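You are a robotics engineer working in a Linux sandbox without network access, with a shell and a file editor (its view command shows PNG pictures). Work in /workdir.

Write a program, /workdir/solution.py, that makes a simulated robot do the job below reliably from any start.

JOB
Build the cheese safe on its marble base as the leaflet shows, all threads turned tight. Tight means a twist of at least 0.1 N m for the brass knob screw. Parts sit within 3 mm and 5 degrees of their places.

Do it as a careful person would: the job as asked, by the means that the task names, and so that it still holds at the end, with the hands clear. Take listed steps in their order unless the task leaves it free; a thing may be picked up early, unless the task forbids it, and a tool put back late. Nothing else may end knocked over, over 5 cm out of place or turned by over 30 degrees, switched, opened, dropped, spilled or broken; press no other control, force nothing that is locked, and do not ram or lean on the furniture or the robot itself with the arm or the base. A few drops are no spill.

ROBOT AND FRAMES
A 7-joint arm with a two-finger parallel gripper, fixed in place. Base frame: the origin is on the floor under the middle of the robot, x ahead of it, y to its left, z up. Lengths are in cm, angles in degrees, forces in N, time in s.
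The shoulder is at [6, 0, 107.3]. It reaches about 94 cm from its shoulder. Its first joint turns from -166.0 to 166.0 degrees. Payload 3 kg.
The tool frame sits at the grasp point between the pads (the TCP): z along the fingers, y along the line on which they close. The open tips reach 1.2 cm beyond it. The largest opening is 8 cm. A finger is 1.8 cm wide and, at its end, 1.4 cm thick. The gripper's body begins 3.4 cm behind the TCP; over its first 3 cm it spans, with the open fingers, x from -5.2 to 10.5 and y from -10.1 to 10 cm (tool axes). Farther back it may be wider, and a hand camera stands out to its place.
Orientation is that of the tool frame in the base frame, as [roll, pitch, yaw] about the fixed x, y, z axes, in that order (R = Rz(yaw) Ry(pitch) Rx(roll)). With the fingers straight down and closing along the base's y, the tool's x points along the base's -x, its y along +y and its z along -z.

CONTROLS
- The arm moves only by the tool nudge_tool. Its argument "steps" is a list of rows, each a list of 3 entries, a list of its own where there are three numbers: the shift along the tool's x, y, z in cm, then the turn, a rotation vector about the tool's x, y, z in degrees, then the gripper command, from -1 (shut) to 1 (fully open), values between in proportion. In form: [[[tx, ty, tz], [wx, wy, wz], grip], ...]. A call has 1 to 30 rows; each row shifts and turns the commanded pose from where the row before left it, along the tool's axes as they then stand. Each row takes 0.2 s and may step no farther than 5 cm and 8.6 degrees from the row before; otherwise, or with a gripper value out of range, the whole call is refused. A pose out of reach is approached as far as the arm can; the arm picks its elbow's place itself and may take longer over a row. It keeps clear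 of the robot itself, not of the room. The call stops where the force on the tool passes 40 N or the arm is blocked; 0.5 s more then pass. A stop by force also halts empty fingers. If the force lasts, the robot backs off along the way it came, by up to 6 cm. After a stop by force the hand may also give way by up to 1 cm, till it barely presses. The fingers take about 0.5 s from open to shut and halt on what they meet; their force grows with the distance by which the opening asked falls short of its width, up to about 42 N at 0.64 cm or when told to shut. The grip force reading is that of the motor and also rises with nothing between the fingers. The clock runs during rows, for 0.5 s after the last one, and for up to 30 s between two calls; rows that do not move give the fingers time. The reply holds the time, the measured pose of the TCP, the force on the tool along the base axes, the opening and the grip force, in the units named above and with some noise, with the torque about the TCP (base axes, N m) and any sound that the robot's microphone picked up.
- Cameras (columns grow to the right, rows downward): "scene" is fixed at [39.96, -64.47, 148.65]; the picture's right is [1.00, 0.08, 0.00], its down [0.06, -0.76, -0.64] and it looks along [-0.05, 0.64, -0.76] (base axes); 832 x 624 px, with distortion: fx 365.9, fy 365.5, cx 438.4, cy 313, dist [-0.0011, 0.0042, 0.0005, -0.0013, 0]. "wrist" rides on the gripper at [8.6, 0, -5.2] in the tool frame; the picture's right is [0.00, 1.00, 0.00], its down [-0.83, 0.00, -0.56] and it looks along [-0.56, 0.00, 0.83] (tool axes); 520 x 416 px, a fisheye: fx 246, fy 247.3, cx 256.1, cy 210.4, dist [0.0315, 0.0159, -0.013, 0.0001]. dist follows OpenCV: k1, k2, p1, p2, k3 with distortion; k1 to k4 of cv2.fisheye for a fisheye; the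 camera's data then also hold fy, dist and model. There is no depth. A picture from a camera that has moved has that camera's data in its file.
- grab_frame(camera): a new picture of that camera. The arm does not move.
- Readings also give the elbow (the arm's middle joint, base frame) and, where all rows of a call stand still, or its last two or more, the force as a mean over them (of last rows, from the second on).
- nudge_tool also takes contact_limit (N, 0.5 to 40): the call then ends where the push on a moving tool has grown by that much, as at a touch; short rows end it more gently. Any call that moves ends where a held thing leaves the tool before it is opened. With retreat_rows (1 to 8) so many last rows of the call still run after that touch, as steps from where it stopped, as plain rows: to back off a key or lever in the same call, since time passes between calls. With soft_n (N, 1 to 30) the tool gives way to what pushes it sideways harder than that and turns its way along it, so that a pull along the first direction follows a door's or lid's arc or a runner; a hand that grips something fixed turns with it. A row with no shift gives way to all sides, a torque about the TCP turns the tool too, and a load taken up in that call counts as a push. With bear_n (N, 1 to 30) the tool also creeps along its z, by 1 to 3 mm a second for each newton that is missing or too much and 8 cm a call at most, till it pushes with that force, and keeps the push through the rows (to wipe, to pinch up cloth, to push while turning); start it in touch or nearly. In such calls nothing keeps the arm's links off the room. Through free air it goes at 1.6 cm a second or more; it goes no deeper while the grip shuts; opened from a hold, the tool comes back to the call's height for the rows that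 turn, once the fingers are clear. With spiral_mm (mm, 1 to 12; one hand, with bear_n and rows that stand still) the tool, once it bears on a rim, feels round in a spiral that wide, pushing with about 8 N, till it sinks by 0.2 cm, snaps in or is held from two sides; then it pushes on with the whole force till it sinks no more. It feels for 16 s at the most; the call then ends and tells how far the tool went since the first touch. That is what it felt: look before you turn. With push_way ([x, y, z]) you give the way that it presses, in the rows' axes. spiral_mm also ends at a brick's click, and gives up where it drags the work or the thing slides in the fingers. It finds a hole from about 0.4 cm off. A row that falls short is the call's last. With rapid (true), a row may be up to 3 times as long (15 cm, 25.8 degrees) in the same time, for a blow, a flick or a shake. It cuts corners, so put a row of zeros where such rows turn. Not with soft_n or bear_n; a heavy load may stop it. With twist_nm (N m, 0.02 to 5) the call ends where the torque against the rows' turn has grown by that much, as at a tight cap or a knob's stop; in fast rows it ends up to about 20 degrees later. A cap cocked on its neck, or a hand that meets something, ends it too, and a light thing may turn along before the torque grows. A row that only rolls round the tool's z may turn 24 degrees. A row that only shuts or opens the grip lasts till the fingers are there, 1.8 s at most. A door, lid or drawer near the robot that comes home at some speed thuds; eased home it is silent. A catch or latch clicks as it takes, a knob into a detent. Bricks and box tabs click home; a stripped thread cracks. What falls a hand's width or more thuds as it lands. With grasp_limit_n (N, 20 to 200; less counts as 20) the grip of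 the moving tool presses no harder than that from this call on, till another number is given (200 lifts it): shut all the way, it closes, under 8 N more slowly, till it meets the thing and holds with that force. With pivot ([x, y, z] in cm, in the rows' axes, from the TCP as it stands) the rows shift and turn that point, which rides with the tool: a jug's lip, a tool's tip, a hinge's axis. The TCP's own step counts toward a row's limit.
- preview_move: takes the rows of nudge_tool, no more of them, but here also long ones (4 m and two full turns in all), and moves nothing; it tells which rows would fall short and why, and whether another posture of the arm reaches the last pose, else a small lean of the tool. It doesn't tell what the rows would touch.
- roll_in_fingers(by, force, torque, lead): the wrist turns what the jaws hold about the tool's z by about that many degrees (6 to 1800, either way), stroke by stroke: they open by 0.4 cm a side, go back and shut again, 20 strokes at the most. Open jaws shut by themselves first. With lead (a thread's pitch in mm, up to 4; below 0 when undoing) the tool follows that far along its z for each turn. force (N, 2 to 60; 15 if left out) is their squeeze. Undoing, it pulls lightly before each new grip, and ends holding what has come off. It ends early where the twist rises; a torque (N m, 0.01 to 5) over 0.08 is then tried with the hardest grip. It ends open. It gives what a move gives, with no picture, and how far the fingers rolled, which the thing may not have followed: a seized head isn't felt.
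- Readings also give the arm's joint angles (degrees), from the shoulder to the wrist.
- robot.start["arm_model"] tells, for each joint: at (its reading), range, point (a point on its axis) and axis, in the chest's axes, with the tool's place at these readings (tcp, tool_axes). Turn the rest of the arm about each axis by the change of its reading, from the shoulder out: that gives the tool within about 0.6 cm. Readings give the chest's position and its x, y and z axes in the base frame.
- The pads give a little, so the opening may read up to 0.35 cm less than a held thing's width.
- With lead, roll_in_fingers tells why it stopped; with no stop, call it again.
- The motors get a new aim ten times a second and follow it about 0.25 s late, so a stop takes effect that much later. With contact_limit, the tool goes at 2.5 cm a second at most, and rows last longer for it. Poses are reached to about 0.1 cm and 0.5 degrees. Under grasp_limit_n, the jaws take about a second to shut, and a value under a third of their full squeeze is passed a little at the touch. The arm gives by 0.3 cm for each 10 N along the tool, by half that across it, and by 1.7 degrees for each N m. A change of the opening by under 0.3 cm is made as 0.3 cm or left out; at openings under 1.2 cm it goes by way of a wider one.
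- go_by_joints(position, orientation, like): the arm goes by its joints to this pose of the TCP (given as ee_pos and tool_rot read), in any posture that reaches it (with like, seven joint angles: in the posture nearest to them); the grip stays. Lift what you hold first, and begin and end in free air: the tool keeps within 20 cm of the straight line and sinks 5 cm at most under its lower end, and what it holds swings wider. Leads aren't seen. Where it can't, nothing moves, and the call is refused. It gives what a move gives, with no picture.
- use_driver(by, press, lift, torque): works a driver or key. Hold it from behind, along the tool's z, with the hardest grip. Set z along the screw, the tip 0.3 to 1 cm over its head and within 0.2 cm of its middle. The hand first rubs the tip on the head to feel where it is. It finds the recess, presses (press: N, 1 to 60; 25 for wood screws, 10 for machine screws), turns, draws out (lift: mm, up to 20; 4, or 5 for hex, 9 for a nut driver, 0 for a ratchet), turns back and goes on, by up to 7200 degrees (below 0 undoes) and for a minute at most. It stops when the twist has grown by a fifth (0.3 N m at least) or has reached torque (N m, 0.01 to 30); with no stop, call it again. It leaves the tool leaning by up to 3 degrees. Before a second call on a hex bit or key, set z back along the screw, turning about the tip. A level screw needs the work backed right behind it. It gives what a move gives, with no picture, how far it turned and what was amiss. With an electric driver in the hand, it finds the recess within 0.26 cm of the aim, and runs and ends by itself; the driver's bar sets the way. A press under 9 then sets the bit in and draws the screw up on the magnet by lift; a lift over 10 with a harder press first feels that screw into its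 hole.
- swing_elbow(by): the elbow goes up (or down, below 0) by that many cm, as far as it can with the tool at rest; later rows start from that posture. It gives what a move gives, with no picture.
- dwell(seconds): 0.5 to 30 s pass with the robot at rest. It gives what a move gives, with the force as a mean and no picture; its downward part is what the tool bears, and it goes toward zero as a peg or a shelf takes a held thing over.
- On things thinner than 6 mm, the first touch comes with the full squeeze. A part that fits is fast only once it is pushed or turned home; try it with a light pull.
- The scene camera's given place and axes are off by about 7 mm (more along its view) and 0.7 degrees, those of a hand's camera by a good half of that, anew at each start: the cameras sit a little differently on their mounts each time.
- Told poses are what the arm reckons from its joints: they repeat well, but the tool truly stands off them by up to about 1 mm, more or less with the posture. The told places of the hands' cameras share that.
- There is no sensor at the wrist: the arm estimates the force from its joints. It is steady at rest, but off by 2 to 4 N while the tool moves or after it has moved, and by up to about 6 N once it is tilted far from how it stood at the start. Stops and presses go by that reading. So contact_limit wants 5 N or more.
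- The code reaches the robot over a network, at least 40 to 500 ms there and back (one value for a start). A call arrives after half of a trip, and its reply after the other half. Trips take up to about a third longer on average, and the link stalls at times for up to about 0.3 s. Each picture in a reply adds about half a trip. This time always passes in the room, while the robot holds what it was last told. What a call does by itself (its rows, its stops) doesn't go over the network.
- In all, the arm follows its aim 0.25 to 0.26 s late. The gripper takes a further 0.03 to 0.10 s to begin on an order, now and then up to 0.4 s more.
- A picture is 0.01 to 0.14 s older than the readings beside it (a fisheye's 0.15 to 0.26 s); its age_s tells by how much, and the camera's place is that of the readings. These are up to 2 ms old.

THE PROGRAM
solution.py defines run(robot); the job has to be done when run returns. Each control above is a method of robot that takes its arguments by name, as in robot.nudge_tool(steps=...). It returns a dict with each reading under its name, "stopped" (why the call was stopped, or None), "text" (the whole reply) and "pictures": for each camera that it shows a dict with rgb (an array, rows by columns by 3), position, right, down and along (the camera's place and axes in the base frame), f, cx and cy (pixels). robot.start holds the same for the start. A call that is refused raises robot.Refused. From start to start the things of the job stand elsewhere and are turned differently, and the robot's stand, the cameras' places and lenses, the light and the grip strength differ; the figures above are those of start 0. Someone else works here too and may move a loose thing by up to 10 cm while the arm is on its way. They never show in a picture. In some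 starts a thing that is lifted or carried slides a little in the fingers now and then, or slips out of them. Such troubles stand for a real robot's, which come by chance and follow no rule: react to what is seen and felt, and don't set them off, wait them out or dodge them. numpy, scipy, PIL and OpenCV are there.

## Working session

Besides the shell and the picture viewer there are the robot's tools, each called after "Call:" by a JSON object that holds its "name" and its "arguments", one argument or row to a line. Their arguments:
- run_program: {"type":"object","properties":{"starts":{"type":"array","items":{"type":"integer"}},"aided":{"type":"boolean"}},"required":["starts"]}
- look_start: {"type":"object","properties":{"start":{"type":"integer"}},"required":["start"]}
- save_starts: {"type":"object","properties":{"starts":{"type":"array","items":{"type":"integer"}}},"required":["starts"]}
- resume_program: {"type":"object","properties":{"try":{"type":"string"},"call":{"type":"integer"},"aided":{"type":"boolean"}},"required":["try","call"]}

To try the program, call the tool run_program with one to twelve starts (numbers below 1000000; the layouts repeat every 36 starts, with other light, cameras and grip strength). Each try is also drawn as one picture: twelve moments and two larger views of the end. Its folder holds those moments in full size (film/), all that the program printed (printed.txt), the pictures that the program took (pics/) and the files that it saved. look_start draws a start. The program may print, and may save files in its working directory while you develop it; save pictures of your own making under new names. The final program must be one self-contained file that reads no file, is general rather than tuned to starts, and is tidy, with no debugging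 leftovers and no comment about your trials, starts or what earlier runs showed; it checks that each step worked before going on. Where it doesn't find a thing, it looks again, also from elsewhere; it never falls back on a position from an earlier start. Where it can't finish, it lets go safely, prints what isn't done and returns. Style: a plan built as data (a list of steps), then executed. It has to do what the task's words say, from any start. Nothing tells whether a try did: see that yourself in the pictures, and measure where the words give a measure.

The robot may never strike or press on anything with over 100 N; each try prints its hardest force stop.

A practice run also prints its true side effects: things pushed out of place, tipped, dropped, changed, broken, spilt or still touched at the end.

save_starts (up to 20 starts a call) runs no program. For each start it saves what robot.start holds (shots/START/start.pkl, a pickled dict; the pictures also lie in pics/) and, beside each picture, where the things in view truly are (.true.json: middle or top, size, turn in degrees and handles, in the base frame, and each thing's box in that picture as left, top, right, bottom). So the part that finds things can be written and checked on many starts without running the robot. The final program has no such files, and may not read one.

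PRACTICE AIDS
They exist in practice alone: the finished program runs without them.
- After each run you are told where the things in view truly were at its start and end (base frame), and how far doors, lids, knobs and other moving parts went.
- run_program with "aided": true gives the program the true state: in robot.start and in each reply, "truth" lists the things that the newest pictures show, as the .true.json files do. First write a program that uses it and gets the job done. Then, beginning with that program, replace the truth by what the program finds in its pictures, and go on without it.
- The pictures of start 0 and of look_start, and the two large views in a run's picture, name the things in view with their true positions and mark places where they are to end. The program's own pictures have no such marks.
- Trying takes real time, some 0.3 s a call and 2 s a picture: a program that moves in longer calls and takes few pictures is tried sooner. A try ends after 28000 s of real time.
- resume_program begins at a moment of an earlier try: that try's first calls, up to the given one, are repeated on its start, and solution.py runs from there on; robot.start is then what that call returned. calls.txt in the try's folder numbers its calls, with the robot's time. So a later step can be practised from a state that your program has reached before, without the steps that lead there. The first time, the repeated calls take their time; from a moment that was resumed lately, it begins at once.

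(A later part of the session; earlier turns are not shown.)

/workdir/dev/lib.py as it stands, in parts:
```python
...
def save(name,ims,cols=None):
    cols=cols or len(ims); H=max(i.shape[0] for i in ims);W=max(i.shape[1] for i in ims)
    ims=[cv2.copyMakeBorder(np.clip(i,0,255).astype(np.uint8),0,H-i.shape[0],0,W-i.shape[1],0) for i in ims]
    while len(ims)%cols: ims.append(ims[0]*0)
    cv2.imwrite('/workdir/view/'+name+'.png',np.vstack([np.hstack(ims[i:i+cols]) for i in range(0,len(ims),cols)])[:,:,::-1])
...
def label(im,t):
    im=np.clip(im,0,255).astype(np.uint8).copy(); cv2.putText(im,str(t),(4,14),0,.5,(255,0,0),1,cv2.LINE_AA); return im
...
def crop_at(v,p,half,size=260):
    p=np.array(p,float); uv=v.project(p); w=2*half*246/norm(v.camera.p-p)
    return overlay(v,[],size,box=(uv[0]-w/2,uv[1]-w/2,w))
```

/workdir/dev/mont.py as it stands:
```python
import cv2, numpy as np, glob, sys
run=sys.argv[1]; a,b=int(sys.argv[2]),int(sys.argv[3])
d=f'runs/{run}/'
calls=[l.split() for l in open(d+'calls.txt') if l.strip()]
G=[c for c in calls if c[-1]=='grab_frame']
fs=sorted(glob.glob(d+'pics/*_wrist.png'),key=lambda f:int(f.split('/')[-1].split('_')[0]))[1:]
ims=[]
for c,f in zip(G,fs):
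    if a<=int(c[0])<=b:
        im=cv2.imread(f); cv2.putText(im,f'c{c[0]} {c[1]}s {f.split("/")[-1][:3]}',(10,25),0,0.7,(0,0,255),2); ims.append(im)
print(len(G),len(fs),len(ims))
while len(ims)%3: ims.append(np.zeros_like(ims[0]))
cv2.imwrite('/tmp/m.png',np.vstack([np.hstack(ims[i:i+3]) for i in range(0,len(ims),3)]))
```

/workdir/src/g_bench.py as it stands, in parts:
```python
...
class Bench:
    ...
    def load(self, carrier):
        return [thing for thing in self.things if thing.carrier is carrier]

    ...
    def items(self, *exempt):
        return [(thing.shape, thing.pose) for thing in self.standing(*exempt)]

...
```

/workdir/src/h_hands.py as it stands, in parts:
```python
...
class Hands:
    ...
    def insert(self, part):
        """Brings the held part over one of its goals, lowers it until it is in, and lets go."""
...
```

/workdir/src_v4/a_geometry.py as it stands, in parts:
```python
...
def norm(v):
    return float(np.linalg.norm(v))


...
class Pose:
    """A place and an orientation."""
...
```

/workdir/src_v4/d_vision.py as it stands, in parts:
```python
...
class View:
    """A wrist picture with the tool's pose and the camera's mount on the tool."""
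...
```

View /workdir/runs/077_start101/film.png

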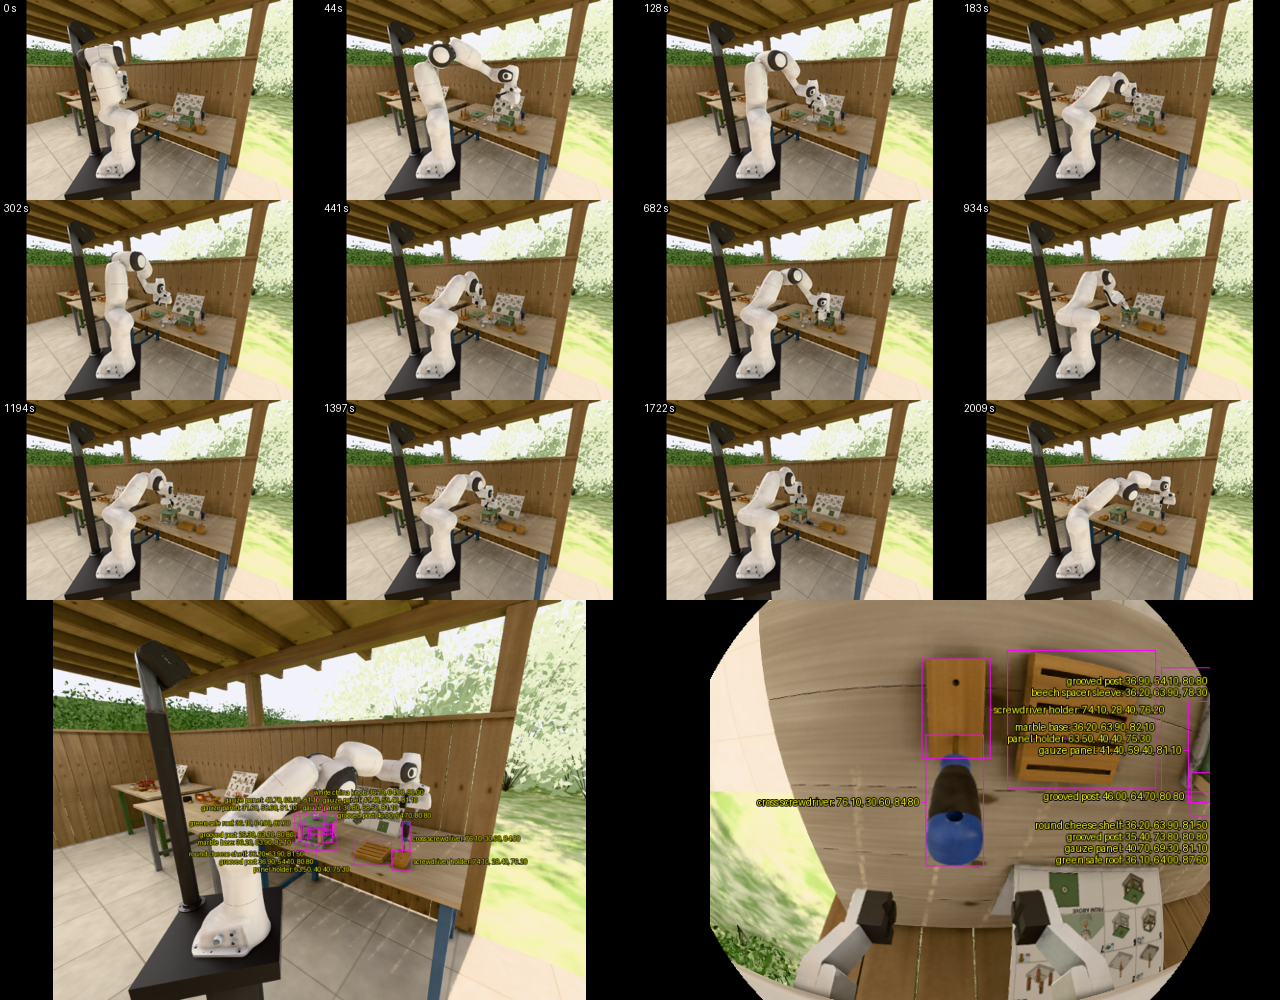

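```bash
cd /workdir && python3 - <<'E'
import cv2, numpy as np, glob, json, re, sys
sys.path.insert(0,'dev')
from lib import *
ends={95:(41.1,56.9),96:(55.3,47.2),97:(44.1,38.4),98:(48.9,49.2),99:(38.1,36.2),100:(45.2,44.2),101:(36.2,63.9),102:(37.5,51.8),103:(49.5,43.1),105:(56.7,50.8)}
A,B=[],[]
for s,xy in ends.items():
    d=f'runs/077_start{s}/'; calls=[l.split() for l in open(d+'calls.txt') if l.strip()]
    G=[int(c[0]) for c in calls if c[-1]=='grab_frame']; drv=[int(c[0]) for c in calls if c[-1]=='use_driver'][-1]; roll=[int(c[0]) for c in calls if c[-1]=='roll_in_fingers'][0]
    fs=sorted(glob.glob(d+'pics/*_wrist.png'),key=lambda f:int(f.split('/')[-1].split('_')[0]))[1:]
    def V(f):
        j=json.load(open(f[:-3]+'json')); cam=Pose(j['position'],np.array([j['right'],j['down'],j['along']]).T)
        return View(dict(j,rgb=cv2.imread(f)[:,:,::-1]),cam,7,Pose())
    k=max(i for i,c in enumerate(G) if c<drv); B.append(label(crop_at(V(fs[k]),(*xy,91),4,300),f'{s} c{G[k]}'))
    best=None
    for i,c in enumerate(G):
        if c>roll: break
        j=json.load(open(fs[i][:-3]+'json'))
        if norm(np.array(j['position'][:2])-xy)<11 and j['position'][2]>102:
            v=V(fs[i]); im=crop_at(v,(*xy,82),14,300); h=cv2.cvtColor(im,cv2.COLOR_RGB2HSV)[110:190,110:190]
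            green=((h[...,0]>35)&(h[...,0]<90)&(h[...,1]>40)).mean()
            if green<0.3: best=label(im,f'{s} c{c}')
    A.append(best)
save('ends',A+B,5)
E
```

```text
(no output)
```

View /workdir/view/ends.png

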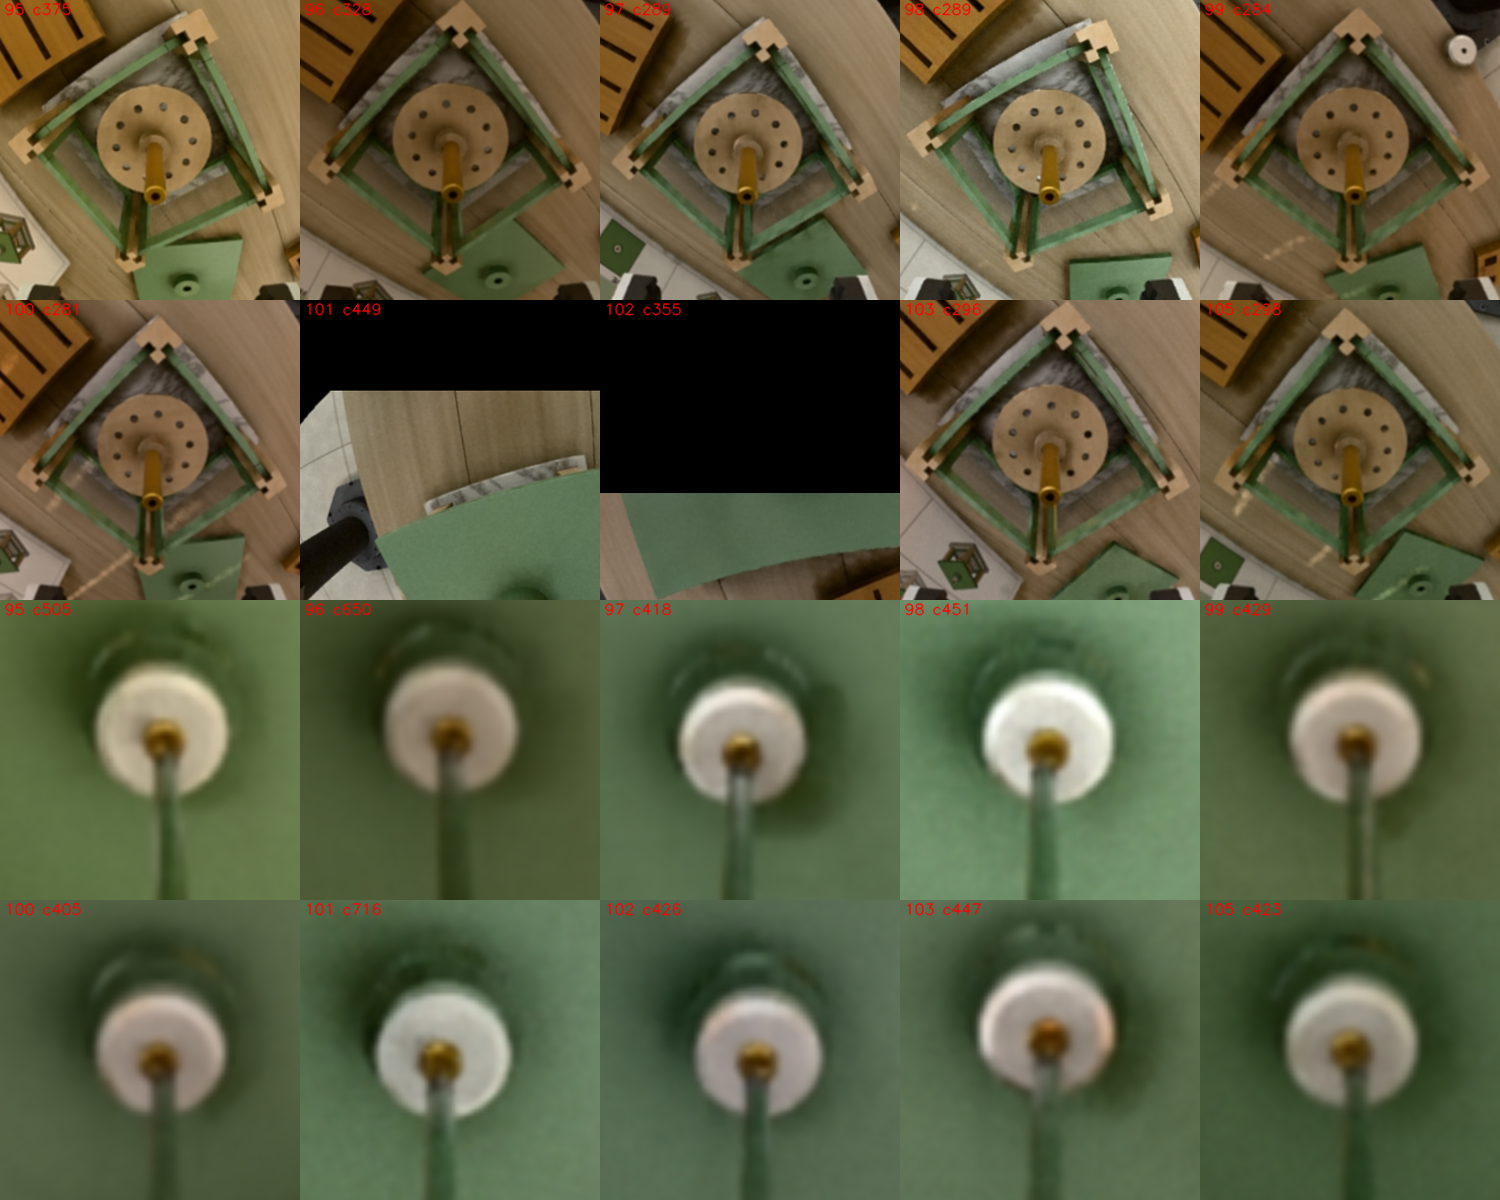

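```bash
cd /workdir && cmp solution.py final_077.py && python3 dev/mont.py 077_start102 285 312
```

```text
118 118 7
```

View /tmp/m.png

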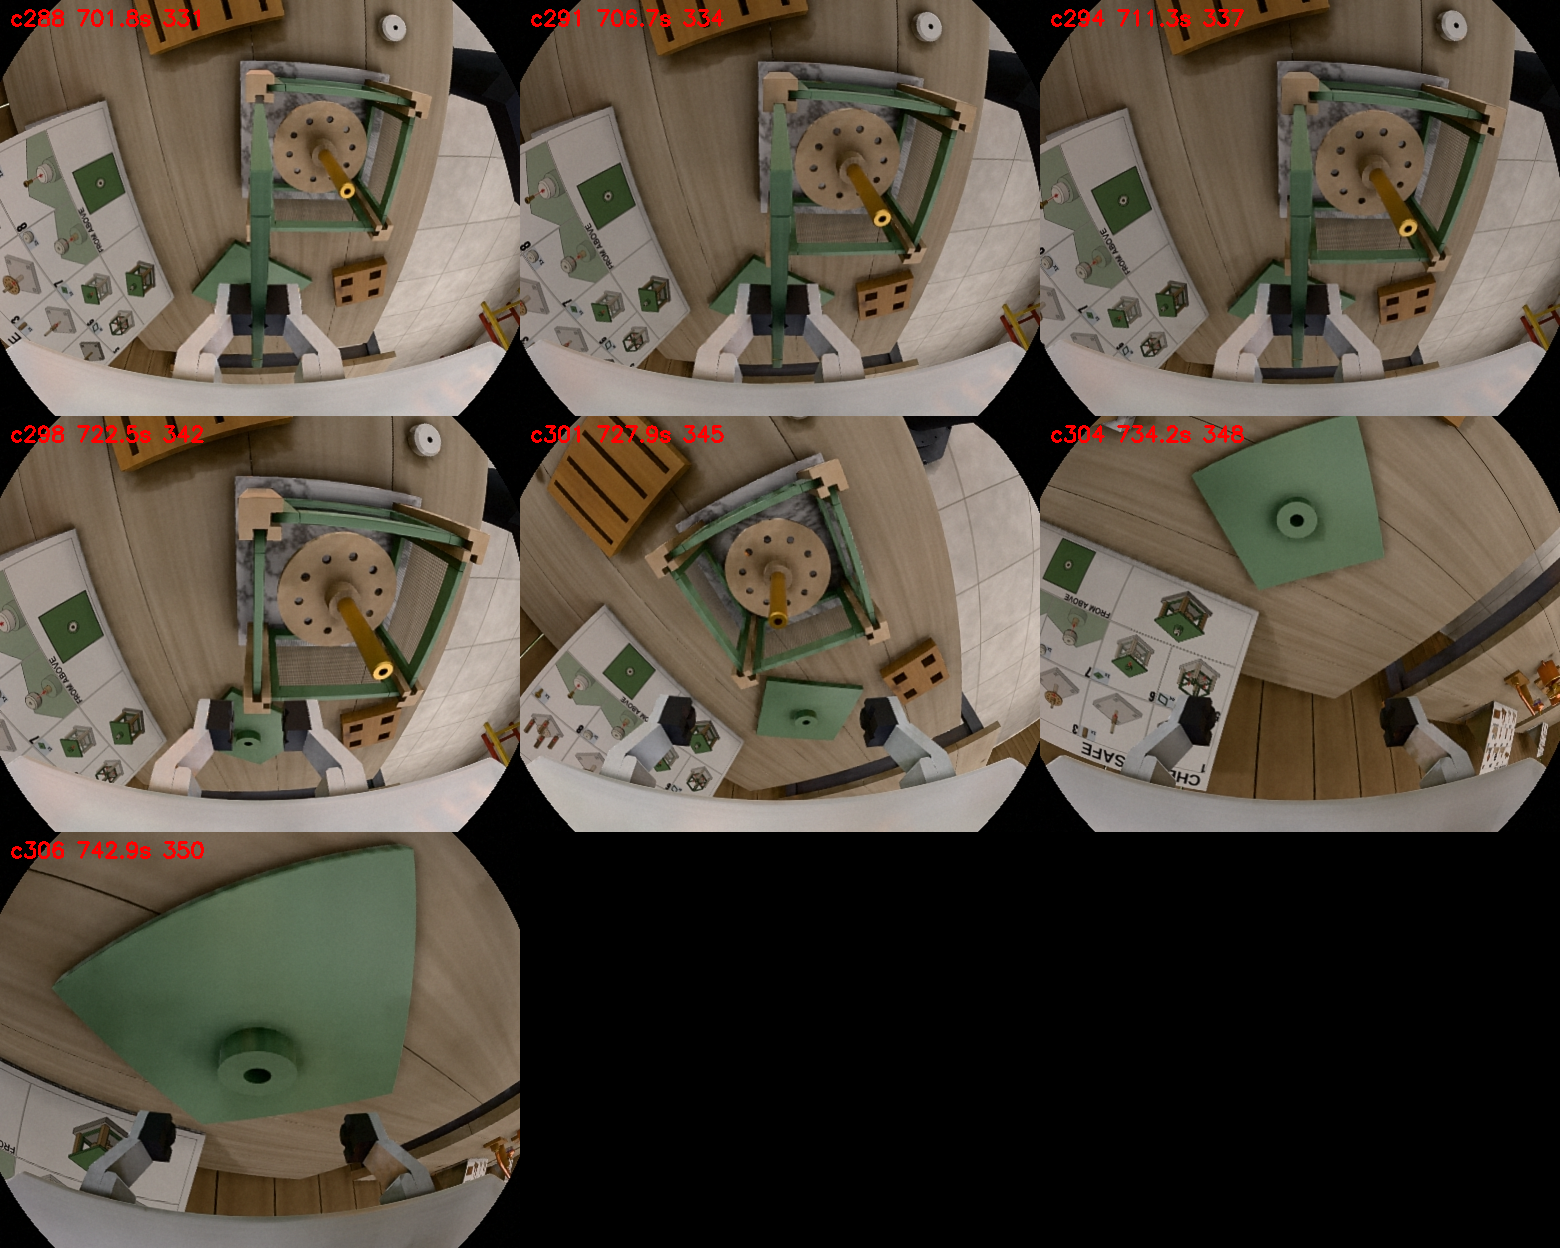

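Call:
{"name": "run_program", "arguments": {
  "starts": [91,94],
  "aided": true
}}

```text
start 91: the program ran to its end; ended at 1173 s after 424 calls; force stops 0; side effects: none; picture: runs/078_start91/film.png
truly, at the start (base frame, cm): marble base middle [47.0, 33.5, 82.1], turned -40.0 degrees; beech spacer sleeve middle [80.7, 30.5, 76.1], turned 127.0 degrees; round cheese shelf middle [29.2, 41.0, 75.1], turned -43.0 degrees; grooved post middle [15.6, 54.6, 80.8], turned -60.0 degrees; grooved post middle [18.5, 49.4, 80.8], turned -60.0 degrees; grooved post middle [23.7, 52.4, 80.8], turned -60.0 degrees; grooved post middle [20.8, 57.6, 80.8], turned -60.0 degrees; gauze panel middle [61.5, 20.7, 79.7], turned -52.0 degrees; gauze panel middle [64.6, 23.1, 79.7], turned -52.0 degrees; gauze panel middle [67.8, 25.6, 79.7], turned -52.0 degrees; gauze panel middle [70.9, 28.1, 79.7], turned -52.0 degrees; green safe roof middle [39.6, 62.1, 75.4], turned -25.0 degrees; white china knob middle [69.5, 40.3, 75.0], turned 130.0 degrees; post holder middle [19.7, 53.5, 75.1], turned -60.0 degrees
truly, at the end (base frame, cm): marble base middle [47.0, 33.5, 82.1], turned -40.0 degrees; beech spacer sleeve middle [46.9, 33.6, 78.3], turned -32.0 degrees; round cheese shelf middle [47.0, 33.6, 81.5], turned -53.0 degrees; grooved post middle [47.8, 23.7, 80.8], turned 50.0 degrees; grooved post middle [46.2, 43.4, 80.8], turned -130.0 degrees; grooved post middle [37.1, 32.7, 80.8], turned -40.0 degrees; grooved post middle [56.8, 34.4, 80.8], turned 139.0 degrees; gauze panel middle [41.6, 38.0, 81.1], turned 50.0 degrees; gauze panel middle [42.4, 28.2, 81.1], turned -40.0 degrees; gauze panel middle [52.3, 29.1, 81.1], turned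 50.0 degrees; gauze panel middle [51.5, 39.0, 81.1], turned -40.0 degrees; green safe roof middle [47.0, 33.5, 87.6], turned -40.0 degrees; white china knob middle [47.0, 33.6, 90.0], turned 118.0 degrees; brass knob screw middle [47.0, 33.5, 90.5], turned -31.0 degrees; cross screwdriver middle [69.3, 4.0, 84.8], turned -141.0 degrees; screwdriver holder middle [67.0, 2.3, 76.2], turned -54.0 degrees
The cheese safe is built.

start 94: the program ran to its end; ended at 1308 s after 452 calls; force stops 0; side effects: none; picture: runs/078_start94/film.png
truly, at the start (base frame, cm): marble base middle [46.7, 39.6, 82.1], turned -45.0 degrees; beech spacer sleeve middle [53.2, 10.0, 76.1], turned -38.0 degrees; round cheese shelf middle [26.0, 43.8, 75.1], turned 29.0 degrees; grooved post middle [11.9, 55.2, 80.8], turned -36.0 degrees; grooved post middle [16.7, 51.7, 80.8], turned -36.0 degrees; grooved post middle [20.2, 56.5, 80.8], turned -36.0 degrees; grooved post middle [15.4, 60.0, 80.8], turned -36.0 degrees; gauze panel middle [62.7, 25.0, 79.7], turned -39.0 degrees; gauze panel middle [65.2, 28.1, 79.7], turned -39.0 degrees; gauze panel middle [67.7, 31.3, 79.7], turned -39.0 degrees; gauze panel middle [70.2, 34.4, 79.7], turned -39.0 degrees; green safe roof middle [30.5, 68.8, 75.4], turned 124.0 degrees; white china knob middle [51.7, 20.7, 75.0], turned 133.0 degrees; brass knob screw middle [71.5, 11.5, 78.0], turned -20.0 degrees; post holder middle [16.0, 55.8, 75.1], turned -36.0 degrees
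truly, at the end (base frame, cm): marble base middle [46.7, 39.6, 82.1], turned -45.0 degrees; beech spacer sleeve middle [46.6, 39.6, 78.3], turned 8.0 degrees; round cheese shelf middle [46.7, 39.6, 81.5], turned 9.0 degrees; grooved post middle [36.8, 39.6, 80.8], turned -45.0 degrees; grooved post middle [46.7, 49.5, 80.8], turned -135.0 degrees; grooved post middle [46.7, 29.7, 80.8], turned 45.0 degrees; grooved post middle [56.6, 39.6, 80.8], turned 135.0 degrees; gauze panel middle [41.8, 44.5, 81.1], turned 45.0 degrees; gauze panel middle [51.6, 34.7, 81.1], turned 45.0 degrees; gauze panel middle [51.6, 44.6, 81.1], turned -45.0 degrees; green safe roof middle [46.7, 39.6, 87.6], turned 135.0 degrees; white china knob middle [46.7, 39.6, 90.0], turned -153.0 degrees; brass knob screw middle [46.7, 39.6, 90.5], turned 2.0 degrees; cross screwdriver middle [73.5, 16.9, 84.8], turned -114.0 degrees; screwdriver holder middle [72.6, 14.4, 76.2], turned -20.0 degrees; panel holder middle [66.5, 29.7, 75.3], turned -39.0 degrees
The cheese safe is built.
```

```bash
cd /workdir && cmp solution.py final_077.py && cmp solution.py runs/077_start105/solution.py && echo "same as tested" ; python3 dev/lint.py; grep -n "^import\|^from" solution.py; grep -nE "open\(|truth|pickle|imwrite|dbg|TODO|start [0-9]+" solution.py | head; cat runs/077_start*/printed.txt | sort | uniq -c | sort -rn; grep -l "slipped out" runs/077_start*/printed.txt | wc -l
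```

```text
same as tested
unused globals ['run']
unread attrs set()
undefined set()
2955 lines
6:from copy import copy
7:from functools import cache
8:from heapq import heappop, heappush
9:from itertools import count as counter, islice, product
10:from operator import itemgetter
11:from typing import NamedTuple
13:import cv2
14:import numpy as np
15:from scipy import ndimage
16:from scipy.optimize import least_squares
17:from scipy.spatial import cKDTree
18:from scipy.spatial.transform import Rotation
     10 The cheese safe is built.
      2 tighten the screw: it slipped out of the fingers
      2 set post 1: it slipped out of the fingers
      2 run the screw into the knob: it slipped out of the fingers
      1 tighten the screw: the screwdriver has shifted in the fingers
      1 tighten the screw: the hand cannot get at the driver
      1 slide in panel 4: it slipped out of the fingers
      1 slide in panel 3: it slipped out of the fingers
      1 set post 2: it slipped out of the fingers
      1 run the screw into the knob: the screw went astray
4
```

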